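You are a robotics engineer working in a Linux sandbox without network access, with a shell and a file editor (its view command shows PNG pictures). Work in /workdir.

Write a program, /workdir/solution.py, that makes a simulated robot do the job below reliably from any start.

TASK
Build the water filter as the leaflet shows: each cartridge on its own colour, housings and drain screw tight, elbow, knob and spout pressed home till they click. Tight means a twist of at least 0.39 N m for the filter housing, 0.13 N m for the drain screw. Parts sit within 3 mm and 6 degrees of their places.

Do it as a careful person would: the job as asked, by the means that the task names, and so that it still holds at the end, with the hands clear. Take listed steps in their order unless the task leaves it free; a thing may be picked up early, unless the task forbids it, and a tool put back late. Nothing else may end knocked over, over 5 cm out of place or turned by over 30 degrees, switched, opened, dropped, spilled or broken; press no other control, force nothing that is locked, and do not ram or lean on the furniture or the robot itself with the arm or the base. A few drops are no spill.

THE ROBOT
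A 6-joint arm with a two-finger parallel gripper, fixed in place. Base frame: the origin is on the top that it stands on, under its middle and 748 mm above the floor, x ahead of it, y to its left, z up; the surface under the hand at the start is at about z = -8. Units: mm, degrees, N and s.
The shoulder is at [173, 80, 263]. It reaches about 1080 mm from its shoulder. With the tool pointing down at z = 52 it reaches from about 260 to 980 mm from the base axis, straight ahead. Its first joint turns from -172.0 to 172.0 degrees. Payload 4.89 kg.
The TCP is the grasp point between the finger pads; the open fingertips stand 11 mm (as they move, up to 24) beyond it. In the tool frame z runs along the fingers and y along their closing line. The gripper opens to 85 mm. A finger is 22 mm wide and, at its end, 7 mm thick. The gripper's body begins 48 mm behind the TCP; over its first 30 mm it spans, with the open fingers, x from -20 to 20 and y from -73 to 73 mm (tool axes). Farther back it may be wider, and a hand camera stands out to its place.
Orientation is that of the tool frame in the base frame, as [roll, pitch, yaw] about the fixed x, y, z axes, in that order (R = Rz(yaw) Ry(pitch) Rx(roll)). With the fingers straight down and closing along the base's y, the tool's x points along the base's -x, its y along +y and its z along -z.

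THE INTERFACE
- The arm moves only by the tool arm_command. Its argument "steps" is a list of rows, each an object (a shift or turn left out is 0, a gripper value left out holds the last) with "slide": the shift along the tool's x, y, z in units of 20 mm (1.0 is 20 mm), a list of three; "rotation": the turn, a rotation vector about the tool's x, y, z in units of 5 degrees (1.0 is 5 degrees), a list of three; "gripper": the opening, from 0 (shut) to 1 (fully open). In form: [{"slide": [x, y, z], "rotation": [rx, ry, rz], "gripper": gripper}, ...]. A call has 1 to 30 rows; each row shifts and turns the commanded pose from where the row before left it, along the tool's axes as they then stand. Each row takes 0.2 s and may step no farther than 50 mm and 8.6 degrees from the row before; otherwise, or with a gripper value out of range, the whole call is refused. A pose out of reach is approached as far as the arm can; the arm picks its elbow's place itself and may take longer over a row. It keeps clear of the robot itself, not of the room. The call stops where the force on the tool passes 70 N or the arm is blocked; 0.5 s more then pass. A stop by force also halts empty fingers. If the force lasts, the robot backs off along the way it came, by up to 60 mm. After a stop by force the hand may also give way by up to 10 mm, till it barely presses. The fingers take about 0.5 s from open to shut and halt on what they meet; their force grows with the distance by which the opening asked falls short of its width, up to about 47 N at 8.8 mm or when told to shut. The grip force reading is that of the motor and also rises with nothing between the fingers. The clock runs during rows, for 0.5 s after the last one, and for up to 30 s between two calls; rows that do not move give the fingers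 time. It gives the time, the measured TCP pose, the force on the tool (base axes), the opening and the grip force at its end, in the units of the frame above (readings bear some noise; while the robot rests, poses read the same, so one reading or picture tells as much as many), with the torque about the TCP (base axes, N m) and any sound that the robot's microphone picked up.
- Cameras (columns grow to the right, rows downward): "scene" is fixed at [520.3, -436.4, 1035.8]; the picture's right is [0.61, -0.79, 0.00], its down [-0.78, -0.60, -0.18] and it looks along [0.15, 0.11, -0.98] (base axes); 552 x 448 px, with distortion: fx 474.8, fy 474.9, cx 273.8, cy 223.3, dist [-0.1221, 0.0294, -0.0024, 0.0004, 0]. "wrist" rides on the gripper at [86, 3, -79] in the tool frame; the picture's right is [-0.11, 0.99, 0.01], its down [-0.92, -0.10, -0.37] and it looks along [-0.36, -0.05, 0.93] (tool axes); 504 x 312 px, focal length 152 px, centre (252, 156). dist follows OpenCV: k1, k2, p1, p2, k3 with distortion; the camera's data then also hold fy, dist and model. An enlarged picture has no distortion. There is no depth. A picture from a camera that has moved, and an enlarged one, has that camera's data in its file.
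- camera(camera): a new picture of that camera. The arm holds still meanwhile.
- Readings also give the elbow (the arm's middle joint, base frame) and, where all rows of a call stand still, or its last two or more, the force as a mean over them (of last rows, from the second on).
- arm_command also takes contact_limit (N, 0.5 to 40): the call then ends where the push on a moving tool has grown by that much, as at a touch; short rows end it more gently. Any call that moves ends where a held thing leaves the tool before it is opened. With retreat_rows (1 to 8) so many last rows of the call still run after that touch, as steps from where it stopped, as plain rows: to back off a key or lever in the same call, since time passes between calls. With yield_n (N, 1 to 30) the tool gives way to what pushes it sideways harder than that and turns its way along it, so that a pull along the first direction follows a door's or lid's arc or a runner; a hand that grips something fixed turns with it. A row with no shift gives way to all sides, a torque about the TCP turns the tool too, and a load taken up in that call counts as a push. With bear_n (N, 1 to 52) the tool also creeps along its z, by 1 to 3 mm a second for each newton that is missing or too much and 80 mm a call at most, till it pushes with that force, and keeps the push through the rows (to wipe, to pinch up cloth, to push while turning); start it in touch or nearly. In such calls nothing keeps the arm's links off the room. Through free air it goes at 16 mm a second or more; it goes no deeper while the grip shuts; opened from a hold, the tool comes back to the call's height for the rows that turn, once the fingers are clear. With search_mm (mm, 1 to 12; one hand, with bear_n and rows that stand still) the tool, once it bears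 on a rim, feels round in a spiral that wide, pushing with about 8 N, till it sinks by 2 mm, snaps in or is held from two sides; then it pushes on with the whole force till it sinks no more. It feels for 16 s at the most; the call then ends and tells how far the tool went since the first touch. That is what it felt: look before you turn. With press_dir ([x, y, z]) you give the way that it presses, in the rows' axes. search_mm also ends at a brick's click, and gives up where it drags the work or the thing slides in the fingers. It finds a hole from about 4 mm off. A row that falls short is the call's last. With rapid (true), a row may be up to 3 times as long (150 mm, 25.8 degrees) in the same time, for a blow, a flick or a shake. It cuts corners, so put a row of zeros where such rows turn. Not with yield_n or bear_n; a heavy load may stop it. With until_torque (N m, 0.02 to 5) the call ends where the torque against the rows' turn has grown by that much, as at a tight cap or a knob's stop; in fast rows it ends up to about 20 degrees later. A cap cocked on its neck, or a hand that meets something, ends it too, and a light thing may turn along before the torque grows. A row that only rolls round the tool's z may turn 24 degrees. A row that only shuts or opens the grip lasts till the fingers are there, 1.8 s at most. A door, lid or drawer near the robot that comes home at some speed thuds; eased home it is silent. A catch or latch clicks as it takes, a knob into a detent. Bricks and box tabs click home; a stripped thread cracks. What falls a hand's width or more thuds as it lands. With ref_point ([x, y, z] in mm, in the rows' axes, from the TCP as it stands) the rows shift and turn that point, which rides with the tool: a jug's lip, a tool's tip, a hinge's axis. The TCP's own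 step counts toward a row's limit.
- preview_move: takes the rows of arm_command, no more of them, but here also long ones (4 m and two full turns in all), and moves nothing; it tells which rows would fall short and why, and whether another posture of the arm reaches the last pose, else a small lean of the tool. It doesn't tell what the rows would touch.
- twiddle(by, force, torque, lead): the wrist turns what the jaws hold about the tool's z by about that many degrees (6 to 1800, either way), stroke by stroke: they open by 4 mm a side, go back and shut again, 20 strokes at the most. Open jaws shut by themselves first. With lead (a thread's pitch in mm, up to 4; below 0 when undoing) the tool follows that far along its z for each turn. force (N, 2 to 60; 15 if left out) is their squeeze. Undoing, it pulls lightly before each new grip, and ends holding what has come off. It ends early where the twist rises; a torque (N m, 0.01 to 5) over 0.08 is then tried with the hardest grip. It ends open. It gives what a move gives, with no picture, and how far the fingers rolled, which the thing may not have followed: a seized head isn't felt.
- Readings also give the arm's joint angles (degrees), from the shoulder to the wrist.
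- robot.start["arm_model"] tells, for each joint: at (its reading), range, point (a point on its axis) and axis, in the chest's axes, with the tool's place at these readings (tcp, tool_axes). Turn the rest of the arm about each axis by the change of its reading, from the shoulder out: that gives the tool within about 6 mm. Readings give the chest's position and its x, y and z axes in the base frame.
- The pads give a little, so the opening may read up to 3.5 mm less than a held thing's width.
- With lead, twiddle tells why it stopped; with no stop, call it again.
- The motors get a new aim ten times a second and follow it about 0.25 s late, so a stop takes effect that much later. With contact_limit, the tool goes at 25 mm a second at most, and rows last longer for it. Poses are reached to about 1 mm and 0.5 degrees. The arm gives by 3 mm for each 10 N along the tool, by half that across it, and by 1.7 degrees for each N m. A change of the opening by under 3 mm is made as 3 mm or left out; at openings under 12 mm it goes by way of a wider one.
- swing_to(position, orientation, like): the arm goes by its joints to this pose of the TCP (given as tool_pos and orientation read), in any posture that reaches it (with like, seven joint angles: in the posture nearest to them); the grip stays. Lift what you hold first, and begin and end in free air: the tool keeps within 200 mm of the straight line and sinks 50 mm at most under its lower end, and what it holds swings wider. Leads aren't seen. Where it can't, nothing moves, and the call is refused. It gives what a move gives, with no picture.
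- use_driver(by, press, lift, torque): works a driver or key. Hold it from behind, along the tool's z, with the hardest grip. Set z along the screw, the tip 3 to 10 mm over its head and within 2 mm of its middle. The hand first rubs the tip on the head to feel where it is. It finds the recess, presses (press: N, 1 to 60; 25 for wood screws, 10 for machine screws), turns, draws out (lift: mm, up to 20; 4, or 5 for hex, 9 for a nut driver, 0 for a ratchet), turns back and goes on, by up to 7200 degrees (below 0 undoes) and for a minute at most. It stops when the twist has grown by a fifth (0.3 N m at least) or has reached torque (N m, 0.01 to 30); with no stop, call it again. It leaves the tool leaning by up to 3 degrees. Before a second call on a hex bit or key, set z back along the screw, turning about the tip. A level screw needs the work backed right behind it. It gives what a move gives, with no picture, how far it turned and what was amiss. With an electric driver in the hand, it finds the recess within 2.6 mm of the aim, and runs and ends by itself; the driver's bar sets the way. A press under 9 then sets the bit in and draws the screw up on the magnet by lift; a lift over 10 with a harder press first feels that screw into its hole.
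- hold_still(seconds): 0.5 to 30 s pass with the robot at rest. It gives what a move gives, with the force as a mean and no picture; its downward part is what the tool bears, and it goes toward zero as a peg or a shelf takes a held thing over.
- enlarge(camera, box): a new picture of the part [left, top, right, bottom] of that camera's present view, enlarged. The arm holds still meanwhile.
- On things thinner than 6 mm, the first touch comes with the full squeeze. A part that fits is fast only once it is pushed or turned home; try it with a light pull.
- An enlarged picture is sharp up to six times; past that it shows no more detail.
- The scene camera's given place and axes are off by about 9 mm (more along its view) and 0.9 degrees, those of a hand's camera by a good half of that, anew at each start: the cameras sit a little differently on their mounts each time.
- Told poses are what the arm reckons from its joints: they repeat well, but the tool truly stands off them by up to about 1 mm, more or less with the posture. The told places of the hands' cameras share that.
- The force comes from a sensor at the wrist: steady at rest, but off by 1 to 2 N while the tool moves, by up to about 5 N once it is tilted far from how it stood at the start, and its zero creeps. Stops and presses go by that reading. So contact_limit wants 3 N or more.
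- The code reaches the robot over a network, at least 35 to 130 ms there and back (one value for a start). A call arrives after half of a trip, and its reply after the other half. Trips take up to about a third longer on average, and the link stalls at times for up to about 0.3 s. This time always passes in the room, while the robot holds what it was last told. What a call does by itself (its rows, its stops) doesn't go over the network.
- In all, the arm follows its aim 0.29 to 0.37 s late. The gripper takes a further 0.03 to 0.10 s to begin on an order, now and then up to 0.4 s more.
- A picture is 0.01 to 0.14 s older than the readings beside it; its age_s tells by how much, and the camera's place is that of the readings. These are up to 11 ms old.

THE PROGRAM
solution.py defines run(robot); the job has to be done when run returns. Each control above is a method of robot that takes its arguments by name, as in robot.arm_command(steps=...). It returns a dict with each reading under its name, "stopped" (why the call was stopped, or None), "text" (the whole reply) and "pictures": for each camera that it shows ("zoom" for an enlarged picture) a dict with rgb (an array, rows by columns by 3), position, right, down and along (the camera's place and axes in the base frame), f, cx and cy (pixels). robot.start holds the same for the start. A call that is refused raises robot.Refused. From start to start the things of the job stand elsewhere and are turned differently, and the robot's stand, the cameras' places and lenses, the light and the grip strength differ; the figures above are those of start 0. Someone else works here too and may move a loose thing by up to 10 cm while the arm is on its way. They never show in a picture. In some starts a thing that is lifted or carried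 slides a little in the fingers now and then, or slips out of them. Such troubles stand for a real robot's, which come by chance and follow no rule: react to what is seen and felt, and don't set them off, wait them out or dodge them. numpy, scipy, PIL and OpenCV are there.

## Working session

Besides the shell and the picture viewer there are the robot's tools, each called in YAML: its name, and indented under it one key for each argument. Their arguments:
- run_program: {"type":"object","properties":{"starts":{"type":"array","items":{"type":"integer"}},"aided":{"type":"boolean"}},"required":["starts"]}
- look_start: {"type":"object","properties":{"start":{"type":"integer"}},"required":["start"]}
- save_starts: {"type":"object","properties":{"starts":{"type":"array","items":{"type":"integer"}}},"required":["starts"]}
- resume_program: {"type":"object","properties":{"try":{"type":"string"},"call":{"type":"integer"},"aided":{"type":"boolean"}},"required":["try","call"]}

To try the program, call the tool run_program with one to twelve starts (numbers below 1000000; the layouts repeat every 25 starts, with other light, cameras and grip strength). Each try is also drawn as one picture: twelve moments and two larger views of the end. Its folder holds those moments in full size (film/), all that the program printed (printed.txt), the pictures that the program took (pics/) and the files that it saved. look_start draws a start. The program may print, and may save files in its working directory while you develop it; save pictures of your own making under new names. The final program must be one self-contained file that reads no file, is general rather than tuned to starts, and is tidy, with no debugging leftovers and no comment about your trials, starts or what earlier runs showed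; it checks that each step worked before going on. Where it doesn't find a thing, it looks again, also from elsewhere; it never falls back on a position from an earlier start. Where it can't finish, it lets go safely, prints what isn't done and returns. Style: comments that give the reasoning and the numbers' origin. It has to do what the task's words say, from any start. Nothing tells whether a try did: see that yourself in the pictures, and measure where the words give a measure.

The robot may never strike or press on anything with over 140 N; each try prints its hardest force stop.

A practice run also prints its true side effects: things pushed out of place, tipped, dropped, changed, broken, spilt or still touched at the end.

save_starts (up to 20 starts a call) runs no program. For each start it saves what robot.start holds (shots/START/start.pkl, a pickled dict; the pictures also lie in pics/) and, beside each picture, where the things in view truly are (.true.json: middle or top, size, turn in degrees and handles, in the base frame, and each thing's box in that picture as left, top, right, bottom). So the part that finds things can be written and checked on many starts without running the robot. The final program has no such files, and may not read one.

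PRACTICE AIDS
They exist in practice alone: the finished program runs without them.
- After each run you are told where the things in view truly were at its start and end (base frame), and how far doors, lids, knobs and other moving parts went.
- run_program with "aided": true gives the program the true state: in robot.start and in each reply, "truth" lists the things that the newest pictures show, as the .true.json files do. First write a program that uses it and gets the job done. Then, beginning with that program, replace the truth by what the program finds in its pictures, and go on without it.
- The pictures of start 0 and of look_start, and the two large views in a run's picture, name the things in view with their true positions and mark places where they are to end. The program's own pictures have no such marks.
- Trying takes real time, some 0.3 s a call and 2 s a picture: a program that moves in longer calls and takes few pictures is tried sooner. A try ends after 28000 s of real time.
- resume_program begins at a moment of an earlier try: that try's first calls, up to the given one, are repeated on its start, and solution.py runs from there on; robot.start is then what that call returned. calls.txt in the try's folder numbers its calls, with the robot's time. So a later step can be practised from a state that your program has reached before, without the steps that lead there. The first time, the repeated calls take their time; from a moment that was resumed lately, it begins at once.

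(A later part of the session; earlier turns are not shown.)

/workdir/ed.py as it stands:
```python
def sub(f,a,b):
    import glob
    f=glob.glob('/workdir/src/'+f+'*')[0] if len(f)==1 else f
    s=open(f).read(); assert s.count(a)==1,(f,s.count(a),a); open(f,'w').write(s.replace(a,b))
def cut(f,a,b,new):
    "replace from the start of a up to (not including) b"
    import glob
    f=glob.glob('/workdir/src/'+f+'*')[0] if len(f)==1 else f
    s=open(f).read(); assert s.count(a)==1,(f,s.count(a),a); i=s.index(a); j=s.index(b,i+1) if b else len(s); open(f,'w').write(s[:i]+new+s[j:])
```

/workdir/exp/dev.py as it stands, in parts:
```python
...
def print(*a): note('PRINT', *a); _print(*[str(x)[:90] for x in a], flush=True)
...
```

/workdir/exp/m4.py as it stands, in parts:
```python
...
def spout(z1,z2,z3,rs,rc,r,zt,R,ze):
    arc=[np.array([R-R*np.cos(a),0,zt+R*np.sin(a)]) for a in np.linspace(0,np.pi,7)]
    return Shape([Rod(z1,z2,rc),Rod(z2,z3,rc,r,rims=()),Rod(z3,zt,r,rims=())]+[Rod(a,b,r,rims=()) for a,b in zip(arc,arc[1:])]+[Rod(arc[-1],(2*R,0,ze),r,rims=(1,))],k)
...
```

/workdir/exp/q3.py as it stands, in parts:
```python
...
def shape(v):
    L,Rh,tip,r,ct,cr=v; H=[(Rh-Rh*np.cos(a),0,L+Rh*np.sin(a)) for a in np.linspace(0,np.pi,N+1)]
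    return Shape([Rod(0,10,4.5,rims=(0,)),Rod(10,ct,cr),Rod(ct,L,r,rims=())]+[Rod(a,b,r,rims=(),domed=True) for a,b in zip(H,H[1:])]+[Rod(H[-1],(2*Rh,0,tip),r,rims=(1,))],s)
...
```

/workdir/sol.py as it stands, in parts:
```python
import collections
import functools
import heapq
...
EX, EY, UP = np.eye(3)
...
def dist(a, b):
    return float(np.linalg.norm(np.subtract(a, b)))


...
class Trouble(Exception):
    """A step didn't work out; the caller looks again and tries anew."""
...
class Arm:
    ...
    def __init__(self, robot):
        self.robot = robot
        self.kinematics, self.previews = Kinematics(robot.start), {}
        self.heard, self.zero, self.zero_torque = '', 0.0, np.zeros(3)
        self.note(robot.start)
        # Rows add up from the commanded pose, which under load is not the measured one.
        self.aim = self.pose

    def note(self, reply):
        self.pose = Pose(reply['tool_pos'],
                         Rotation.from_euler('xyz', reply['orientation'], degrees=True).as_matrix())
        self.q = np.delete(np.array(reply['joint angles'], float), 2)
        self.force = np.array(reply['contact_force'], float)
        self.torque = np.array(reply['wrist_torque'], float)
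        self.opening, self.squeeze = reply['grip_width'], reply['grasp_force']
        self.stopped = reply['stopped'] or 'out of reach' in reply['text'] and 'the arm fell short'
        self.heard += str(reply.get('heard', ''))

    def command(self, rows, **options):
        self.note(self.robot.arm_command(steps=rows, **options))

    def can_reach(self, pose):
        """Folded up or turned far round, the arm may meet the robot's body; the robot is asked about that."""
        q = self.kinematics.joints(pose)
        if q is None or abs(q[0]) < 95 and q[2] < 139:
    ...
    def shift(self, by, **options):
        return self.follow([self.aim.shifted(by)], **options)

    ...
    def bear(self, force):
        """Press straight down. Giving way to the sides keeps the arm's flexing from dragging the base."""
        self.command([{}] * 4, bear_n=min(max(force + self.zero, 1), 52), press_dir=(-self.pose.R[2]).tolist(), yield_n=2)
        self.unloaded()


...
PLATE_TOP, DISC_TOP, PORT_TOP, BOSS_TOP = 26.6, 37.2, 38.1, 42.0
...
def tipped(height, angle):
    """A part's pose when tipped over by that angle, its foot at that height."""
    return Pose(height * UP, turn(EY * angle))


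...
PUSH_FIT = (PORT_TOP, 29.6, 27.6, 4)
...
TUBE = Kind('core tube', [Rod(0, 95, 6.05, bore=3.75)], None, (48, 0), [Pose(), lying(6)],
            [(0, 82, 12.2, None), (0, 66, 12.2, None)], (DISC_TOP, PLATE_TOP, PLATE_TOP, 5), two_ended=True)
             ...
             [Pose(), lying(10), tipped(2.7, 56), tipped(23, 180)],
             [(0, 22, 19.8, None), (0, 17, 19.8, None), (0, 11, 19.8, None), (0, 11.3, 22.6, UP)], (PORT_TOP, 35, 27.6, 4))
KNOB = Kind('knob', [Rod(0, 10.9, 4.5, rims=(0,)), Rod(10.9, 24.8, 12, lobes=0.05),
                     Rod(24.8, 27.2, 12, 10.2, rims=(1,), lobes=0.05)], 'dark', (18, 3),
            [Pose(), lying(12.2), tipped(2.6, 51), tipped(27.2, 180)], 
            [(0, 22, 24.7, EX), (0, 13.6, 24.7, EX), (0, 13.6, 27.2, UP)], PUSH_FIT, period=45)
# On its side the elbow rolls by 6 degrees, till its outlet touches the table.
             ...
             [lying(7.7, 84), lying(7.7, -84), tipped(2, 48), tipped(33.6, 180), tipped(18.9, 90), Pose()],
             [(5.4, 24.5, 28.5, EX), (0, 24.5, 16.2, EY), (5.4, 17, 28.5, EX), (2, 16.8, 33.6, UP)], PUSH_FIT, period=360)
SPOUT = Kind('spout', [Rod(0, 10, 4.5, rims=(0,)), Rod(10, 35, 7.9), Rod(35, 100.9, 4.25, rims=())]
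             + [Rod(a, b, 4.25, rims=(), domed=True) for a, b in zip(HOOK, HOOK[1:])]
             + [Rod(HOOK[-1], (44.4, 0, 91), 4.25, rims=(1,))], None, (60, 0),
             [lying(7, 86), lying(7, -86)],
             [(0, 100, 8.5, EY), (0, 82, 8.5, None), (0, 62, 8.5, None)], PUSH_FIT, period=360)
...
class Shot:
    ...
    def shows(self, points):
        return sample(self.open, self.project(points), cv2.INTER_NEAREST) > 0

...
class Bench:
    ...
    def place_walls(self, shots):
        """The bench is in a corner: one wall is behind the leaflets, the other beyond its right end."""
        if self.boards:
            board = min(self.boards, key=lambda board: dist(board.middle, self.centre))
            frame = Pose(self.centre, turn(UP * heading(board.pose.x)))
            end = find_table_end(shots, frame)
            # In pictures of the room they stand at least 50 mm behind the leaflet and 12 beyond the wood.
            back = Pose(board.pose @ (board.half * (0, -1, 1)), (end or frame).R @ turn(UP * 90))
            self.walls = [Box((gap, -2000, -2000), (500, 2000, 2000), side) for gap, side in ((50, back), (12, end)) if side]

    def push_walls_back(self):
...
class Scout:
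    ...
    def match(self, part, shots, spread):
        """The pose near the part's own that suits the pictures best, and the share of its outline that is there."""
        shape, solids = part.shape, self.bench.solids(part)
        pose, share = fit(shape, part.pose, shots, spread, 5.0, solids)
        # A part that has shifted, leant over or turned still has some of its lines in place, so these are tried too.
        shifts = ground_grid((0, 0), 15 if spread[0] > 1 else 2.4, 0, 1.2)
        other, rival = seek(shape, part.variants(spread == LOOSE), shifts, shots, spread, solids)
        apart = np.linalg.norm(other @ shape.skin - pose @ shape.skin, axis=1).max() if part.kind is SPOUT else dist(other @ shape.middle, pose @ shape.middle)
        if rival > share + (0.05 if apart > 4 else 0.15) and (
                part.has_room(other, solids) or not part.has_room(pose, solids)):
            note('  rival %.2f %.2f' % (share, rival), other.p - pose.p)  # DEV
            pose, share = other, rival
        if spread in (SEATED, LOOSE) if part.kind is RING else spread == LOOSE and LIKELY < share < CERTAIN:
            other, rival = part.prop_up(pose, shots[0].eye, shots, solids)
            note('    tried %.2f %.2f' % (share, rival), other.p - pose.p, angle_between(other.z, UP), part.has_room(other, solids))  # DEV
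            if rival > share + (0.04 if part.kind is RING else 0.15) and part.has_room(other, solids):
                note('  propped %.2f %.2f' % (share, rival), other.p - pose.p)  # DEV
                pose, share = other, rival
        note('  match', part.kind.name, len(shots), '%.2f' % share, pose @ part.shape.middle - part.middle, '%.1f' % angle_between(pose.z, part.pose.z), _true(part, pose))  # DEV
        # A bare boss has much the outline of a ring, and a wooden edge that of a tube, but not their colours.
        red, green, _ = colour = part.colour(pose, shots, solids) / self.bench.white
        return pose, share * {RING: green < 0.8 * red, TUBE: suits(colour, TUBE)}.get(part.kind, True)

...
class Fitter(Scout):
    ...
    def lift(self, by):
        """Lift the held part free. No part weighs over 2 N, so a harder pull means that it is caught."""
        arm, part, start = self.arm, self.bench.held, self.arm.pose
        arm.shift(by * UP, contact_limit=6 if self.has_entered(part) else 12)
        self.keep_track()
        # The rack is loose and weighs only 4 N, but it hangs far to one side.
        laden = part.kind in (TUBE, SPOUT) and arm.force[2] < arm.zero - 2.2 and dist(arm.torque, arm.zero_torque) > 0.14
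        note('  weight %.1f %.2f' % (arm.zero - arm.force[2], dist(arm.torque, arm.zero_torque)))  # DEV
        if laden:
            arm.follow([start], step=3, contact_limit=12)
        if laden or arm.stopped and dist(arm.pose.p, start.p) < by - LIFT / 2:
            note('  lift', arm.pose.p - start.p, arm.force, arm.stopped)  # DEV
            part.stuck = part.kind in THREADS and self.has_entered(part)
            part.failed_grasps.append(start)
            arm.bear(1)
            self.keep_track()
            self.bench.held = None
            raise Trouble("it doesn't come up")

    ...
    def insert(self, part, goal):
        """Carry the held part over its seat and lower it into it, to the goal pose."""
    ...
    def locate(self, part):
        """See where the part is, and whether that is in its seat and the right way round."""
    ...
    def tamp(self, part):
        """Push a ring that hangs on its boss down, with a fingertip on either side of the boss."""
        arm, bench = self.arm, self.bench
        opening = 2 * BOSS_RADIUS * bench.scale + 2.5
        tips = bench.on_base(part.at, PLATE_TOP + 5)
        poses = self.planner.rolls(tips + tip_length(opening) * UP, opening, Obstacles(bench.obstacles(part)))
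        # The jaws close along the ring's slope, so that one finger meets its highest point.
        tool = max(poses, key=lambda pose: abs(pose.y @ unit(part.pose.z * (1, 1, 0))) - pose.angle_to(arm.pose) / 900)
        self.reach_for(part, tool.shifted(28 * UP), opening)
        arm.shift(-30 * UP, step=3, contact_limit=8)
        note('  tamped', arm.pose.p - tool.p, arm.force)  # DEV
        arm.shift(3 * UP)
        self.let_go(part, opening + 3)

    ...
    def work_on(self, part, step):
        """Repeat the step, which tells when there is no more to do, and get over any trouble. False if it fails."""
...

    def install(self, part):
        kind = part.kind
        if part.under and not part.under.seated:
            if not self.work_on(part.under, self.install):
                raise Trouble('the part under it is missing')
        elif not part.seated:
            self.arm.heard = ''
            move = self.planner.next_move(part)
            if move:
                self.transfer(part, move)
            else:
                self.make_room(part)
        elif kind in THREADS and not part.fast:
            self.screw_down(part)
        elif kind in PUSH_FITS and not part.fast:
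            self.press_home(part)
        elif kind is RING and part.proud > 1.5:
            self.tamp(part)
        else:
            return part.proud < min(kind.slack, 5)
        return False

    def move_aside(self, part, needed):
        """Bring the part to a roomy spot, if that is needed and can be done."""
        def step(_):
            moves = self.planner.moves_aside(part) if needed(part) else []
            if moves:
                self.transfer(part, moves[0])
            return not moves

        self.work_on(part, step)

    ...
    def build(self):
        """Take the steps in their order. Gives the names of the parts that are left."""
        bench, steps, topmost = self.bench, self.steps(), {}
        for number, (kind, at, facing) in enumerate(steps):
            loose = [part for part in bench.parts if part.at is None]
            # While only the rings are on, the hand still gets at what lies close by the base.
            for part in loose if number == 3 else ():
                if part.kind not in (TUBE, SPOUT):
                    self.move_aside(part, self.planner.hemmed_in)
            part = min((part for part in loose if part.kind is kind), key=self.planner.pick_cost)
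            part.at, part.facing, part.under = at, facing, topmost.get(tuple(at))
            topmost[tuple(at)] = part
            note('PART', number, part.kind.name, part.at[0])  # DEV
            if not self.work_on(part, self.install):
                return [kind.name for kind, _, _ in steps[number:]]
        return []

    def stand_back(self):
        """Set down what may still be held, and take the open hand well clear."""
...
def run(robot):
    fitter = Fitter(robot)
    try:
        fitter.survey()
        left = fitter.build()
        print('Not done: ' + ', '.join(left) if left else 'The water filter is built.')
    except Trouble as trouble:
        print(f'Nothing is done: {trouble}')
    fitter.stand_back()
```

View /workdir/tmp/m1.png

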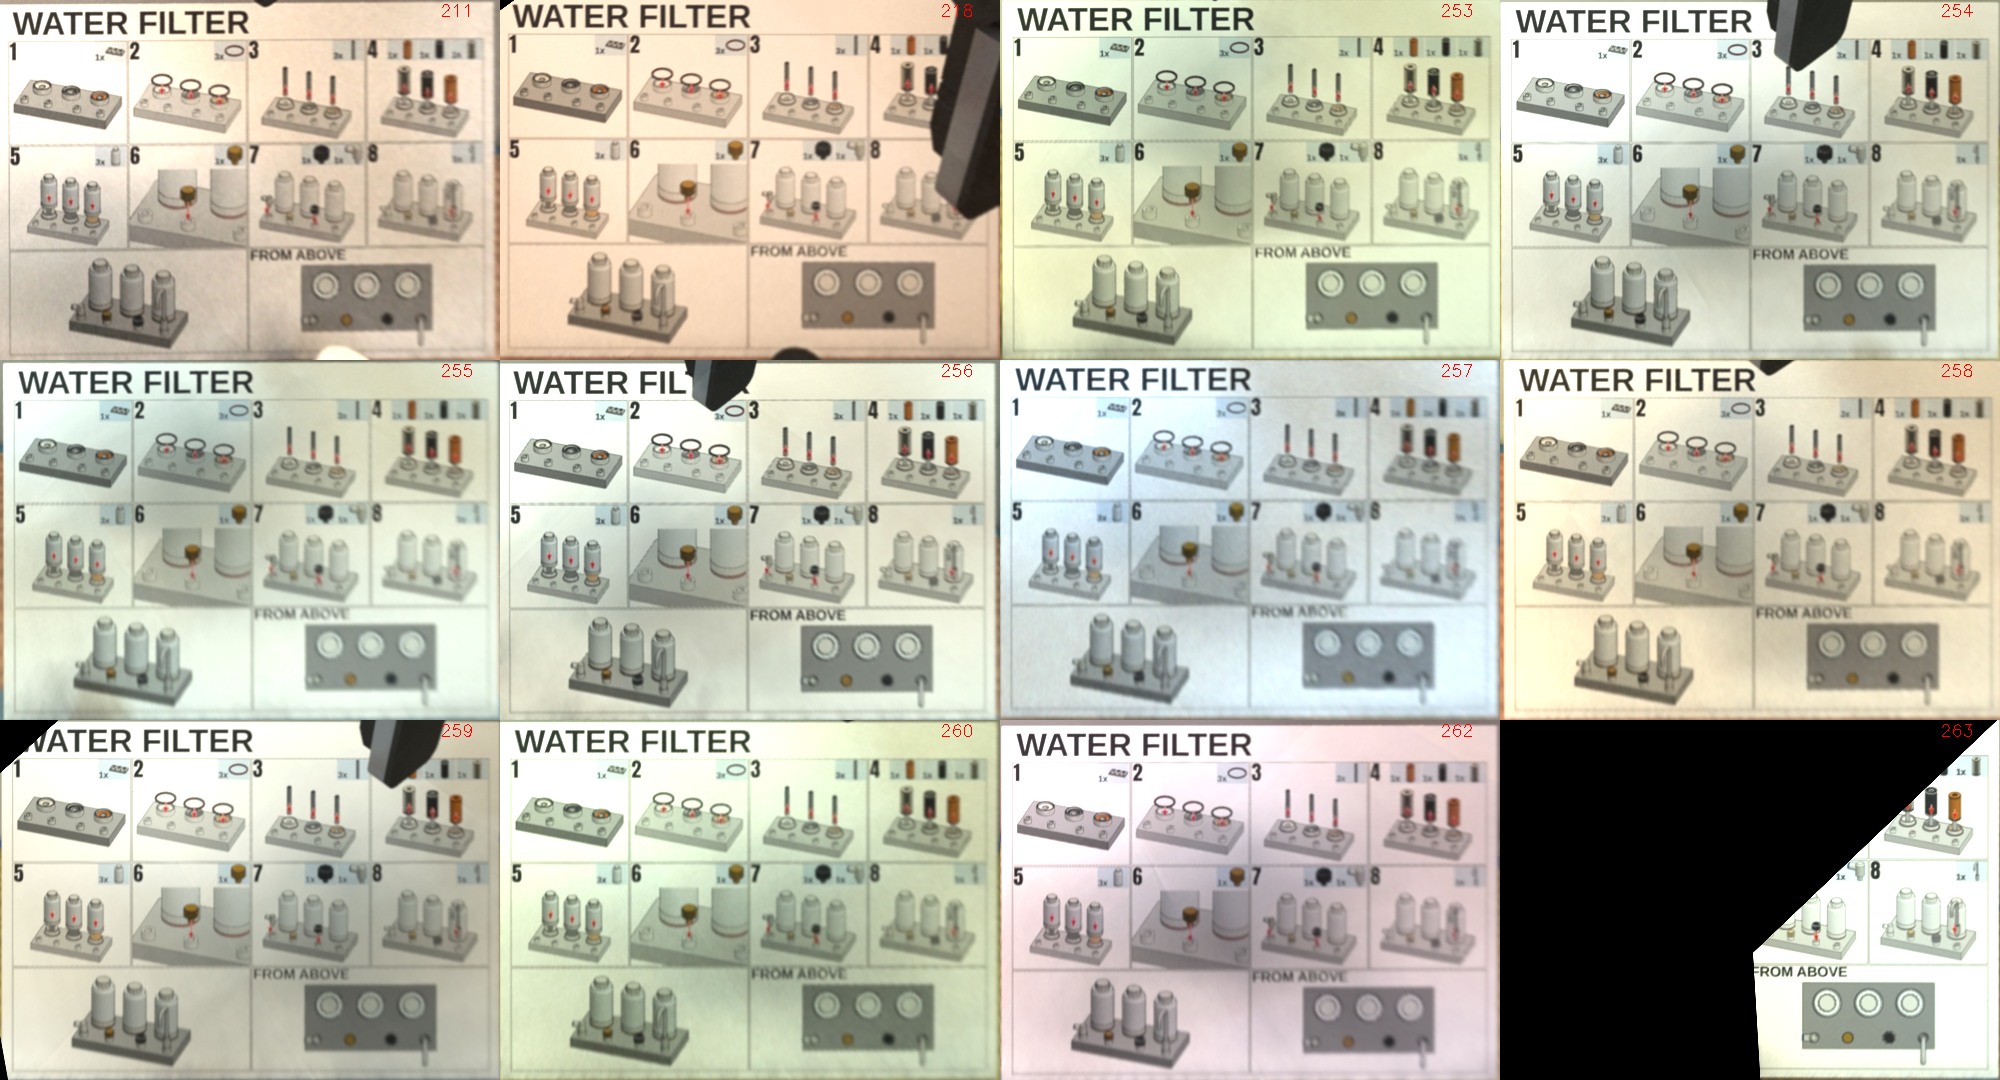

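```bash
cd /workdir && cat > build.py <<'EOF'
"build.py [tail.py...]: with no tail, the clean program (no # DEV lines)"
import sys,glob
full=''.join(open(f).read() for f in sorted(glob.glob('/workdir/src/*.py')))
src=full if sys.argv[1:] else ''.join(l for l in full.splitlines(True) if not l.rstrip().endswith('# DEV'))
for f in sys.argv[1:]: src+='\n'+(open(f).read() if f.endswith('.py') else f)+'\n'
open('/workdir/solution.py','w').write(src.rstrip()+'\n')
open('/workdir/sol.py','w').write(full)
compile(src,'solution.py','exec')
EOF
cat > tmp/e6.py <<'EOF'
import sys; sys.path.insert(0,'/workdir')
from ed import *
sub('a','import collections\n','''"""Builds the water filter as its leaflet shows.

The robot first looks the bench over with the hand's camera. It finds the filter base, which also
gives the kit's scale, the table's height and the camera's error, and then the loose parts, each by
fitting a model of its outline to the pictures. It then takes the leaflet's steps in their order:
seal rings, core tubes, cartridges on the discs of their colours, housings, drain screw, elbow and
knob, spout. Each part is looked at before it is gripped, in the jaws, and in its seat; threads are
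tightened by the twist at the wrist, and push fits are pressed till they are heard to click. A part
that has been moved or has slipped is sought anew.

The sections build on each other: geometry, arm, kit, vision, bench, planning, looking round, job.
"""
import collections
''')
sub('b','''        self.note(self.robot.arm_command(steps=rows, **options))
''','''        try:
            self.note(self.robot.arm_command(steps=rows, **options))
        except self.robot.Refused as refusal:
            raise Trouble(f'the move was refused: {refusal}') from refusal
''')
sub('b','''        self.command([{}] * 4, bear_n=min(max(force + self.zero, 1), 52), press_dir=(-self.pose.R[2]).tolist(), yield_n=2)
''','''        force = min(max(force + self.zero, 1), 52)
        self.command([{}] * 4, bear_n=force, press_dir=(-self.pose.R[2]).tolist(), yield_n=2)
''')
sub('b','def note(self, reply)','def read(self, reply)'); sub('b','self.note(robot.start)','self.read(robot.start)'); sub('b','self.note(self.robot','self.read(self.robot')
sub('c','(0, 11.3, 22.6, UP)], (PORT_TOP','(0, 11.3, 22.6, UP)],\n             (PORT_TOP')
sub('c','(2, 16.8, 33.6, UP)], PUSH_FIT','(2, 16.8, 33.6, UP)],\n             PUSH_FIT')
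sub('c','tipped(27.2, 180)], \n','tipped(27.2, 180)],\n')
sub('f','''(500, 2000, 2000), side) for gap''','''(500, 2000, 2000), side)
                          for gap''')
sub('h','''        apart = np.linalg.norm(other @ shape.skin - pose @ shape.skin, axis=1).max() if part.kind is SPOUT else dist(other @ shape.middle, pose @ shape.middle)
''','''        marks = np.vstack([shape.middle, part.jutting])
        apart = np.linalg.norm(other @ marks - pose @ marks, axis=1).max()
''')
sub('i','''        laden = part.kind in (TUBE, SPOUT) and arm.force[2] < arm.zero - 2.2 and dist(arm.torque, arm.zero_torque) > 0.14
''','''        laden = (part.kind in (TUBE, SPOUT) and arm.force[2] < arm.zero - 2.2
                 and dist(arm.torque, arm.zero_torque) > 0.14)
''')
sub('i','arm.shift(-30 * UP, step=3, contact_limit=8)','arm.shift(-30 * UP, step=3, contact_limit=13)')
sub('i','''    def move_aside(self''','''    def confirm(self, part):
        """Look again at a part that is about to be covered, and put it right if need be."""
        self.locate(part)
        return self.install(part)

    def move_aside(self''')
sub('i','''            if not self.work_on(part, self.install):
                return [kind''','''            ready = part.under is None or self.work_on(part.under, self.confirm)
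            if not (ready and self.work_on(part, self.install)):
                return [kind''')
sub('i','''    def install(self, part):
''','''    def install(self, part):
        """Do the next thing that the part needs. True if it is home and needs nothing more."""
''')
sub('i','''        print(f'Nothing is done: {trouble}')
    fitter.stand_back()''','''        print(f'Nothing is done: {trouble}')
    finally:
        fitter.stand_back()''')
EOF
python3 tmp/e6.py && python3 build.py && cat > exp/lint.py <<'EOF'
import ast,re,collections,builtins
s=open('/workdir/solution.py').read(); t=ast.parse(s)
words=collections.Counter(re.findall(r'[A-Za-z_]\w*',re.sub(r'#.*|"""[\s\S]*?"""','',s)))
for n in ast.walk(t):
    if isinstance(n,(ast.FunctionDef,ast.ClassDef)) and words[n.name]<2 and not n.name.startswith('__'): print('unused def',n.name)
    if isinstance(n,ast.FunctionDef):
        st={x.id for x in ast.walk(n) if isinstance(x,ast.Name) and isinstance(x.ctx,ast.Store)}|{a.arg for a in n.args.args}
        ld={x.id for x in ast.walk(n) if isinstance(x,ast.Name) and isinstance(x.ctx,ast.Load)}
        if st-ld-{'_','self'}: print('unused in',n.name,st-ld-{'_','self'})
stores={x.id for x in ast.walk(t) if isinstance(x,ast.Name) and isinstance(x.ctx,ast.Store)}; loads={x.id for x in ast.walk(t) if isinstance(x,ast.Name) and isinstance(x.ctx,ast.Load)}
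defs={n.name for n in ast.walk(t) if isinstance(n,(ast.FunctionDef,ast.ClassDef))}|{a.arg for a in ast.walk(t) if isinstance(a,ast.arg)}|{(a.asname or a.name) for a in ast.walk(t) if isinstance(a,ast.alias)}|{h.name for h in ast.walk(t) if isinstance(h,ast.ExceptHandler)}
print('never read',stores-loads,'undefined',loads-stores-defs-set(dir(builtins)))
print('attrs never read',{x.attr for x in ast.walk(t) if isinstance(x,ast.Attribute) and isinstance(x.ctx,ast.Store)}-{x.attr for x in ast.walk(t) if isinstance(x,ast.Attribute) and isinstance(x.ctx,ast.Load)})
L=s.split('\n')
print('long',[i+1 for i,l in enumerate(L) if len(l)>120],'trailing',[i+1 for i,l in enumerate(L) if l!=l.rstrip()],len(L))
for i,l in enumerate(L):
    if re.match(r'(def|class|@)',l) and not (L[i-1]==L[i-2]=='' and L[i-3]!='' or L[i-1].startswith('@')): print('spacing',i+1)
    if l.startswith('# ----') and L[i-1]=='' and L[i-2].startswith(' '): print('spacing',i+1)
EOF
python3 exp/lint.py; python3 build.py exp/dev.py; rm -rf tmp/src_033; cp -r src tmp/src_033
```

```text
unused in red_scores {'solids'}
unused def run
unused in sight_hold {'part'}
never read {'_', 'PAD_LENGTH'} undefined set()
attrs never read {'squeeze'}
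long [] trailing [] 2476
```

```bash
cd /workdir && ls && wc -l src/* && cat build.py && python3 build.py && python3 exp/lint.py
```

```text
build.py
ed.py
exp
last.sh
montage.py
pics
runs
shots
sol.py
solution.py
src
start0
tmp
   266 src/a_geometry.py
   221 src/b_arm.py
    99 src/c_parts.py
   388 src/d_vision.py
   221 src/e_search.py
   194 src/f_bench.py
   373 src/g_plan.py
   243 src/h_scout.py
   501 src/i_job.py
  2506 total
"build.py [tail.py...]: with no tail, the clean program (no # DEV lines)"
import sys,glob
full=''.join(open(f).read() for f in sorted(glob.glob('/workdir/src/*.py')))
src=full if sys.argv[1:] else ''.join(l for l in full.splitlines(True) if not l.rstrip().endswith('# DEV'))
for f in sys.argv[1:]: src+='\n'+(open(f).read() if f.endswith('.py') else f)+'\n'
open('/workdir/solution.py','w').write(src.rstrip()+'\n')
open('/workdir/sol.py','w').write(full)
compile(src,'solution.py','exec')
unused in red_scores {'solids'}
unused def run
unused in sight_hold {'part'}
never read {'PAD_LENGTH', '_'} undefined set()
attrs never read {'squeeze'}
long [] trailing [] 2476
```

```bash
cd /workdir && cat src/a_geometry.py src/b_arm.py
```

```text
"""Builds the water filter as its leaflet shows.

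The robot first looks the bench over with the hand's camera. It finds the filter base, which also
gives the kit's scale, the table's height and the camera's error, and then the loose parts, each by
fitting a model of its outline to the pictures. It then takes the leaflet's steps in their order:
seal rings, core tubes, cartridges on the discs of their colours, housings, drain screw, elbow and
knob, spout. Each part is looked at before it is gripped, in the jaws, and in its seat; threads are
tightened by the twist at the wrist, and push fits are pressed till they are heard to click. A part
that has been moved or has slipped is sought anew.

The sections build on each other: geometry, arm, kit, vision, bench, planning, looking round, job.
"""
import collections
import functools
import heapq
import itertools
import operator

import cv2
import numpy as np
from scipy import ndimage
from scipy.spatial.distance import cdist
from scipy.spatial.transform import Rotation

# --------------------------------------------------------------------------------------------------
# Geometry. Lengths are in mm and angles in degrees throughout.
# --------------------------------------------------------------------------------------------------

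EX, EY, UP = np.eye(3)


def unit(v):
    v = np.asarray(v, float)
    return v / np.maximum(np.linalg.norm(v, axis=-1, keepdims=True), 1e-9)


def dot(a, b):
    return np.einsum('...i,...i', a, b)


def cross(a, b):
    """As np.cross, which is slow for single vectors."""
    return np.array([a[1] * b[2] - a[2] * b[1], a[2] * b[0] - a[0] * b[2], a[0] * b[1] - a[1] * b[0]])


def dist(a, b):
    return float(np.linalg.norm(np.subtract(a, b)))


def turn(vector):
    """The rotation matrix of a rotation vector."""
    return cv2.Rodrigues(np.radians(np.asarray(vector, float)))[0]


def turn_vector(matrix):
    return np.degrees(Rotation.from_matrix(matrix).as_rotvec())


def level(angle):
    """The level unit vector with that heading."""
    return np.array([np.cos(np.radians(angle)), np.sin(np.radians(angle)), 0.0])


def spokes(count):
    return np.array([level(360 * k / count) for k in range(count)])


def heading(v):
    return float(np.degrees(np.arctan2(v[1], v[0])))


def wrap(angle, period=360.0):
    return (angle + period / 2) % period - period / 2


def angle_between(a, b):
    return float(np.degrees(np.arccos(np.clip(unit(a) @ unit(b), -1, 1))))


def swing_onto(a, b):
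    """The least rotation that takes direction a to direction b."""
    return turn(unit(cross(a, b)) * angle_between(a, b))


def across(axis):
    """Two unit vectors square to the axis and to each other."""
    u = unit(cross(axis, EX if abs(axis[0]) < 0.9 else EY))
    return u, cross(axis, u)


class Pose:
    """A frame: its origin p, and its axes as the columns of R."""

    def __init__(self, p=(0, 0, 0), R=np.eye(3)):
        self.p, self.R = np.array(p, float), np.array(R, float)
        self.x, self.y, self.z = self.R.T

    def __matmul__(self, other):
        if isinstance(other, Pose):
            return Pose(self @ other.p, self.R @ other.R)
        return np.asarray(other) @ self.R.T + self.p

    def inverse(self):
        return Pose(-self.R.T @ self.p, self.R.T)

    def local(self, points):
        return (np.asarray(points) - self.p) @ self.R

    def shifted(self, by):
        return Pose(self.p + by, self.R)

    def turned(self, matrix, about=None):
        about = self.p if about is None else about
        return Pose(about + matrix @ (self.p - about), matrix @ self.R)

    def toward(self, other, share):
        return Pose(self.p + share * (other.p - self.p),
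                    self.R @ turn(share * turn_vector(self.R.T @ other.R)))

    def angle_to(self, other):
        return float(np.degrees(np.arccos(np.clip((np.sum(self.R * other.R) - 1) / 2, -1, 1))))


# Sight lines that graze a solid by less than this pass it, so that it doesn't hide its own outline.
GRAZE = 0.15


class Rod:
    """A cylinder or cone from a to b (points, or heights on the z axis), perhaps with a bore.

    rims tells which of its ends show as a line in a picture; a clear rod hides nothing; lobes is
    the share by which the radius swells and shrinks, eight times round; a domed rod is round at b.
    """

    def __init__(self, a, b, radius, end_radius=None, bore=0.0, rims=(0, 1), clear=False, lobes=0.0, domed=False):
        self.a, self.b = (v * UP if np.isscalar(v) else np.array(v, float) for v in (a, b))
        self.radii = np.array([radius, radius if end_radius is None else end_radius], float)
        self.bore, self.rims, self.clear, self.lobes, self.domed = bore, rims, clear, lobes, domed
        self.length, self.axis = dist(self.a, self.b), unit(self.b - self.a)
        self.middle = (self.a + self.b) / 2
        self.reach = float(np.hypot(self.length / 2, self.radii.max()))

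    def placed(self, pose, scale=1.0):
        return Rod(pose @ (self.a * scale), pose @ (self.b * scale), *self.radii * scale,
                   self.bore * scale, self.rims, self.clear, self.lobes, self.domed)

    def distance(self, points):
        """How far the points are from the solid; below zero inside it."""
        d = points - self.a
        t = d @ self.axis
        r = np.sqrt(np.maximum(dot(d, d) - t * t, 0))
        radial = r - self.radii[0] - np.diff(self.radii) * np.clip(t / self.length, 0, 1)
        if self.bore:
            radial = np.maximum(radial, self.bore - r)
        axial = np.abs(t - self.length / 2) - self.length / 2
        return (np.hypot(np.maximum(radial, 0), np.maximum(axial, 0))
                + np.minimum(np.maximum(radial, axial), 0))

    def hides(self, points, eye):
        """Which points it hides: their sight lines run between its ends, mantle and bore."""
        if self.clear:
            return np.zeros(len(points), bool)
        start, ray = points - self.a, eye - points
        height, climb = start @ self.axis, ray @ self.axis + 1e-9
        ends = (np.array([[GRAZE], [self.length - GRAZE]]) - height) / climb
        start, ray = start - np.outer(height, self.axis), ray - np.outer(climb, self.axis)
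        speed = dot(ray, ray) + 1e-9
        nearest = -dot(start, ray) / speed
        miss = dot(start, start) - nearest ** 2 * speed
        outer, inner = (np.sqrt(np.maximum(radius ** 2 - miss, 0) / speed)
                        for radius in (self.radii.min() - GRAZE, self.bore and self.bore + GRAZE))
        enter = np.maximum(np.maximum(ends.min(axis=0), nearest - outer), 0)
        leave = np.minimum(np.minimum(ends.max(axis=0), nearest + outer), 1)
        return (enter < leave) & ((enter < nearest - inner) | (leave > nearest + inner))

    def circle(self, share, radius, spacing):
        """Points round the axis at that share of the length, and their tangents."""
        u, v = across(self.axis)
        angles = np.linspace(0, 2 * np.pi, max(6, int(2 * np.pi * radius / spacing)), endpoint=False)
        angles = angles[:, None]
        out, along = np.cos(angles) * u + np.sin(angles) * v, np.cos(angles) * v - np.sin(angles) * u
        return (self.a + share * (self.b - self.a) + radius * (1 - self.lobes * np.cos(8 * angles)) * out,
                along + 8 * self.lobes * np.sin(8 * angles) * out)

    def lines(self, eye, spacing):
        """Points and tangents of its rims and of its two flanks as seen from the eye."""
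        for end in self.rims:
            for radius in filter(None, (self.radii[end], self.bore)):
                yield self.circle(end, radius, spacing)
        if self.domed:
            yield Rod(self.b, eye, 0).circle(0, self.radii[1], spacing)
        height = (eye - self.a) @ self.axis
        aside = eye - self.a - height * self.axis
        slope = (self.radii[1] - self.radii[0]) / self.length
        cosine = (self.radii[0] + slope * height) / max(np.linalg.norm(aside), 1e-6)
        # A foreshortened flank gets fewer points, so that it counts as much as it shows.
        count = round(self.length * np.linalg.norm(aside) / dist(eye, self.a) / spacing)
        if abs(cosine) < 1 and count:
            shares = (np.arange(count)[:, None] + 0.5) / count
            for sine in np.sqrt(1 - cosine ** 2) * np.array([-1, 1]):
                out = cosine * unit(aside) + sine * cross(self.axis, unit(aside))
                first, last = self.a + self.radii[0] * out, self.b + self.radii[1] * out
                yield first + shares * (last - first), np.tile(unit(last - first), (count, 1))

    def skin(self, spacing):
        """Points spread over its mantle and its end faces."""
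        shares = np.linspace(0, 1, int(self.length / spacing) + 2)
        rings = [(share, np.interp(share, (0, 1), self.radii)) for share in shares]
        rings += [(end, radius) for end in self.rims
                  for radius in np.arange(self.radii[end] - spacing, self.bore, -spacing)]
        return np.concatenate([self.circle(*ring, spacing)[0] for ring in rings])


class Box:
    """A box between two corners that are given in a frame."""

    def __init__(self, low, high, pose=Pose()):
        self.pose = Pose(pose @ (np.add(low, high) / 2), pose.R)
        self.half = np.abs(np.subtract(high, low)) / 2
        self.middle, self.reach = self.pose.p, float(np.linalg.norm(self.half))

    def placed(self, pose, scale=1.0):
        return Box(-self.half * scale, self.half * scale, pose @ Pose(self.middle * scale, self.pose.R))

    def distance(self, points):
        d = np.abs(self.pose.local(points)) - self.half
        return np.linalg.norm(np.maximum(d, 0), axis=-1) + np.minimum(d.max(axis=-1), 0)

    def hides(self, points, eye):
        start = self.pose.local(points)
        faces = (np.array([-1, 1])[:, None, None] * (self.half - GRAZE) - start) / (
            self.pose.local(eye) - start + 1e-9)
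        return np.maximum(faces.min(axis=0).max(axis=1), 0) < np.minimum(faces.max(axis=0).min(axis=1), 1)


def hidden(points, eye, solids):
    """Which of the points lie behind one of the solids."""
    covered = np.zeros(len(points), bool)
    if len(points):
        rays = unit(points - eye)
        for solid in solids:
            toward = solid.middle - eye
            if toward @ toward - max((rays @ toward).max(), 0) ** 2 < solid.reach ** 2:
                covered |= solid.hides(points, eye)
    return covered


class Shape:
    """A part's solid, made of rods, in the part's own frame."""

    def __init__(self, rods, scale=1.0):
        self.rods = [rod.placed(Pose(), scale) for rod in rods]
        self.skin = np.concatenate([rod.skin(6.0) for rod in self.rods])
        self.middle = (self.skin.min(axis=0) + self.skin.max(axis=0)) / 2
        self.reach = float(np.linalg.norm(self.skin - self.middle, axis=1).max())
        self.longest = np.eye(3)[np.ptp(self.skin, axis=0).argmax()]

    def outline(self, pose, eye, spacing):
        """Points and tangents of the lines that it shows to the eye when it stands at the pose."""
        eye = pose.local(eye)
        lines = [line for rod in self.rods for line in rod.lines(eye, spacing)]
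        points, tangents = (np.concatenate(column) for column in zip(*lines))
        seen = ~hidden(points, eye, self.rods)
        return pose @ points[seen], tangents[seen] @ pose.R.T


# --------------------------------------------------------------------------------------------------
# The arm: kinematics, its bulk, and moves along a list of poses.
# --------------------------------------------------------------------------------------------------

FULL_OPENING = 85.0
PAD_LENGTH, PAD_WIDTH = 37.0, 22.0


class Trouble(Exception):
    """A step didn't work out; the caller looks again and tries anew."""


class Blocked(Trouble):
    """The hand met something where there was thought to be room."""


def tool_axes(azimuth, tilt=0.0):
    """Jaws level, the camera toward azimuth; a tilt above 0 points the fingers that way too."""
    x = level(azimuth)
    return np.column_stack([x, cross(-UP, x), -UP]) @ turn(EY * tilt)


def tip_length(opening):
    """How far the fingertips stand beyond the TCP: 11 mm open and 24 shut, on links of 57 mm."""
    return float(np.sqrt(57.0 ** 2 - (opening / 2 - 5.5) ** 2) - 32.7)


def beads(a, b, radius, spacing=None):
    """A row of spheres (x, y, z, radius) from a to b."""
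    count = int(dist(a, b) / (spacing or radius)) + 2
    return np.c_[np.linspace(a, b, count), np.full(count, radius)]


def carried(pose, spheres):
    return np.column_stack([pose @ spheres[:, :3], spheres[:, 3]])


class Kinematics:
    """Closed-form kinematics of the elbow-up posture that the arm starts in."""

    def __init__(self, start):
        model = start['arm_model']
        points, side = np.array(model['point']), np.array(model['axis'][1])
        self.origin = points[0] + start['chest position']
        self.upper, self.fore = dist(points[0], points[3]), dist(points[3], points[4])
        self.shoulder_offset, self.fore_offset, self.offset = (points[[1, 4, 5]] - points[0]) @ side
        to_tcp = np.array(model['tcp']) - points[5]
        self.link, self.hand = (abs(to_tcp @ model['axis'][joint]) for joint in (5, 6))
        # The third of the seven listed joints is a dummy. The limits keep the arm off its stops
        # and off its singular postures: the straight elbow and the aligned wrist.
        self.low, self.high = np.delete(np.array(model['range']), 2, axis=0).T + [[4], [-4]]
        self.low[2], self.low[4], self.high[4] = 10.0, 18.0, 162.0

    def joints(self, pose):
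        """The joint angles for a pose of the TCP, or None where it is out of reach."""
        centre = pose.p - self.hand * pose.z - self.origin
        radius = np.hypot(*centre[:2])
        if radius < 1.2 * self.offset:
            return None
        q1 = heading(centre) - np.degrees(np.arcsin(self.offset / radius))
        out, side = level(q1), level(q1 + 90)
        pitch = np.arctan2(-pose.z @ out, -pose.z[2])
        link = np.cos(pitch) * out - np.sin(pitch) * UP
        u, z = (centre - self.link * link) @ np.c_[out, UP]
        cosine = (u * u + z * z - self.upper ** 2 - self.fore ** 2) / (2 * self.upper * self.fore)
        if abs(cosine) > 1:
            return None
        q3 = np.arccos(cosine)
        q2 = np.arctan2(u, z) - np.arctan2(self.fore * np.sin(q3), self.upper + self.fore * cosine)
        q5 = np.arccos(np.clip(pose.z @ side, -1, 1))
        q6 = np.arctan2(pose.y @ link, -pose.x @ link)
        q = np.r_[q1, np.degrees([q2, q3, q2 + q3 - pitch, q5, q6])]
        return q if np.all((q >= self.low) & (q <= self.high)) else None

    def chain(self, q):
        """The elbow, the three points of the wrist, and the pose of the TCP."""
        out, side = level(q[0]), level(q[0] + 90)
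        a, b, pitch = np.radians([q[1], q[1] + q[2], q[1] + q[2] - q[3]])
        elbow = self.origin + self.fore_offset * side + self.upper * (np.sin(a) * out + np.cos(a) * UP)
        first = elbow + self.fore * (np.sin(b) * out + np.cos(b) * UP)
        second = first + (self.offset - self.fore_offset) * side
        link = np.cos(pitch) * out - np.sin(pitch) * UP
        third = second + self.link * link
        z = turn(-link * q[4]) @ side
        R = np.column_stack([-link, cross(link, z), z]) @ turn(UP * q[5])
        return (elbow, first, second, third), Pose(third + self.hand * z, R)

    def bulk(self, q):
        """Forearm and wrist as spheres, and upper arm and forearm as rods for the hand to avoid."""
        (elbow, first, second, third), pose = self.chain(q)
        side = level(q[0] + 90)
        # Each wrist housing juts out behind its joint.
        spheres = [beads(elbow, first, 48), beads(first - 20 * side, second, 48, 30),
                   beads(second - 25 * unit(third - second), third, 48, 30),
                   beads(third - 25 * pose.z, third, 48, 30)]
        upper = self.origin + self.shoulder_offset * side, elbow + (self.shoulder_offset - self.fore_offset) * side
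        return np.concatenate(spheres), [Rod(*upper, 65), Rod(elbow, first, 50)]


@functools.lru_cache
def hand_spheres(opening, lens):
    """The hand as spheres in the tool frame, as measured in pictures of it from two sides."""
    half, tip = opening / 2, tip_length(opening)
    finger = [beads((x, half + 3.5, tip - 3.5), (x, half + 3.5, tip - 36), 3.8, 5) for x in (-7.5, 0, 7.5)]
    finger += [beads((0, half + 8, tip - 13), (0, half + 8, tip - 40), 7)]
    for x in (-7, 7):
        finger += [beads((x, half + 9, tip - 47), (x, half + 26, tip - 50), 8.5),
                   beads((x, half + 26, tip - 50), (x, 58 + opening / 10, -68 - opening / 4), 8.5),
                   beads((1.6 * x, half + 9, tip - 47), (1.6 * x, 13, -80), 8)]
    finger = np.concatenate(finger)
    camera = lens.p - 16 * lens.z
    return np.concatenate([
        finger, finger * (1, -1, 1, 1),
        beads((0, -12, -70), (0, 12, -70), 22, 12), beads((0, -24, -88), (0, 24, -88), 23, 16),
        beads((0, 0, -128), (0, 0, -220), 42, 20), beads((-38, 0, -102), (-38, 0, -110), 26),
        beads(camera - 5 * lens.x, camera + 5 * lens.x, 22), beads(camera, (38, 0, -122), 14)])


def row_between(here, there):
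    """The row of a command that leads from one pose to the other."""
    return {'slide': (here.local(there.p) / 20).round(6).tolist(),
            'rotation': (turn_vector(here.R.T @ there.R) / 5).round(6).tolist()}


class Arm:
    """Moves the robot and keeps its latest readings."""

    def __init__(self, robot):
        self.robot = robot
        self.kinematics, self.previews = Kinematics(robot.start), {}
        self.heard, self.zero, self.zero_torque = '', 0.0, np.zeros(3)
        self.read(robot.start)
        # Rows add up from the commanded pose, which under load is not the measured one.
        self.aim = self.pose

    def read(self, reply):
        self.pose = Pose(reply['tool_pos'],
                         Rotation.from_euler('xyz', reply['orientation'], degrees=True).as_matrix())
        self.q = np.delete(np.array(reply['joint angles'], float), 2)
        self.force = np.array(reply['contact_force'], float)
        self.torque = np.array(reply['wrist_torque'], float)
        self.opening, self.squeeze = reply['grip_width'], reply['grasp_force']
        self.stopped = reply['stopped'] or 'out of reach' in reply['text'] and 'the arm fell short'
        self.heard += str(reply.get('heard', ''))

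    def command(self, rows, **options):
        try:
            self.read(self.robot.arm_command(steps=rows, **options))
        except self.robot.Refused as refusal:
            raise Trouble(f'the move was refused: {refusal}') from refusal

    def can_reach(self, pose):
        """Folded up or turned far round, the arm may meet the robot's body; the robot is asked about that."""
        q = self.kinematics.joints(pose)
        if q is None or abs(q[0]) < 95 and q[2] < 139:
            return q is not None
        posture = tuple(np.round(q / (6, 6, 3, 12, 12, 30)))
        if posture not in self.previews:
            way = [self.kinematics.chain(joints)[1] for joints in np.linspace(self.q, q, 13)]
            self.previews[posture] = self.robot.preview_move(steps=list(map(row_between, way, way[1:])))['text']
        return 'fall short' not in self.previews[posture]

    def unloaded(self):
        """In free air the tool is where it was told to be."""
        self.aim = self.pose

    def trim(self):
        """In free air, before a touch: have the next move make up for the arm's miss, as far as that repeats."""
        self.aim = self.aim.toward(self.pose, 0.6)
        # The force reads off by up to 5 N, according to how the tool is tilted.
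        self.zero, self.zero_torque = float(np.clip(self.force[2], -6, 6)), self.torque

    def follow(self, goals, step=40.0, swing=7.0, **options):
        """Go straight from pose to pose, by at most step and swing a row. False if stopped.

        A number among the poses sets the opening.
        """
        rows, way = [], [self.aim]
        for goal in goals:
            start = way[-1]
            if not isinstance(goal, Pose):
                rows.append({'gripper': float(np.clip(goal / FULL_OPENING, 0, 1))})
                way.append(start)
                continue
            count = max(1, int(np.ceil(max(dist(start.p, goal.p) / step, start.angle_to(goal) / swing) - 1e-3)))
            for k in range(count):
                way.append(start.toward(goal, (k + 1) / count))
                rows.append(row_between(*way[-2:]))
        for first in range(0, len(rows), 30):
            leg = way[first:first + 31]
            self.command(rows[first:first + 30], **options)
            self.aim = leg[-1]
            if self.stopped:
                # A stop leaves the commanded pose on the path, as far along as the tool got.
                fine = [a.toward(b, share) for a, b in zip(leg, leg[1:]) for share in np.linspace(0, 1, 21)]
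                self.aim = min(fine, key=lambda at: dist(at.p, self.pose.p) + at.angle_to(self.pose))
                return False
        return True

    def shift(self, by, **options):
        return self.follow([self.aim.shifted(by)], **options)

    def screwing(self, angle, advance=0.0):
        """Poses that roll the tool on by that angle, and advance it along its z."""
        shares = np.linspace(0, 1, 2 + int(abs(angle) / 120))[1:]
        return [self.aim @ Pose(share * advance * UP, turn(share * angle * UP)) for share in shares]

    def grip(self, opening):
        self.follow([opening, self.aim])

    def rest(self):
        """Stand still for a moment: only then do force and torque read true."""
        self.command([{}, {}])

    def bear(self, force):
        """Press straight down. Giving way to the sides keeps the arm's flexing from dragging the base."""
        force = min(max(force + self.zero, 1), 52)
        self.command([{}] * 4, bear_n=force, press_dir=(-self.pose.R[2]).tolist(), yield_n=2)
        self.unloaded()
```

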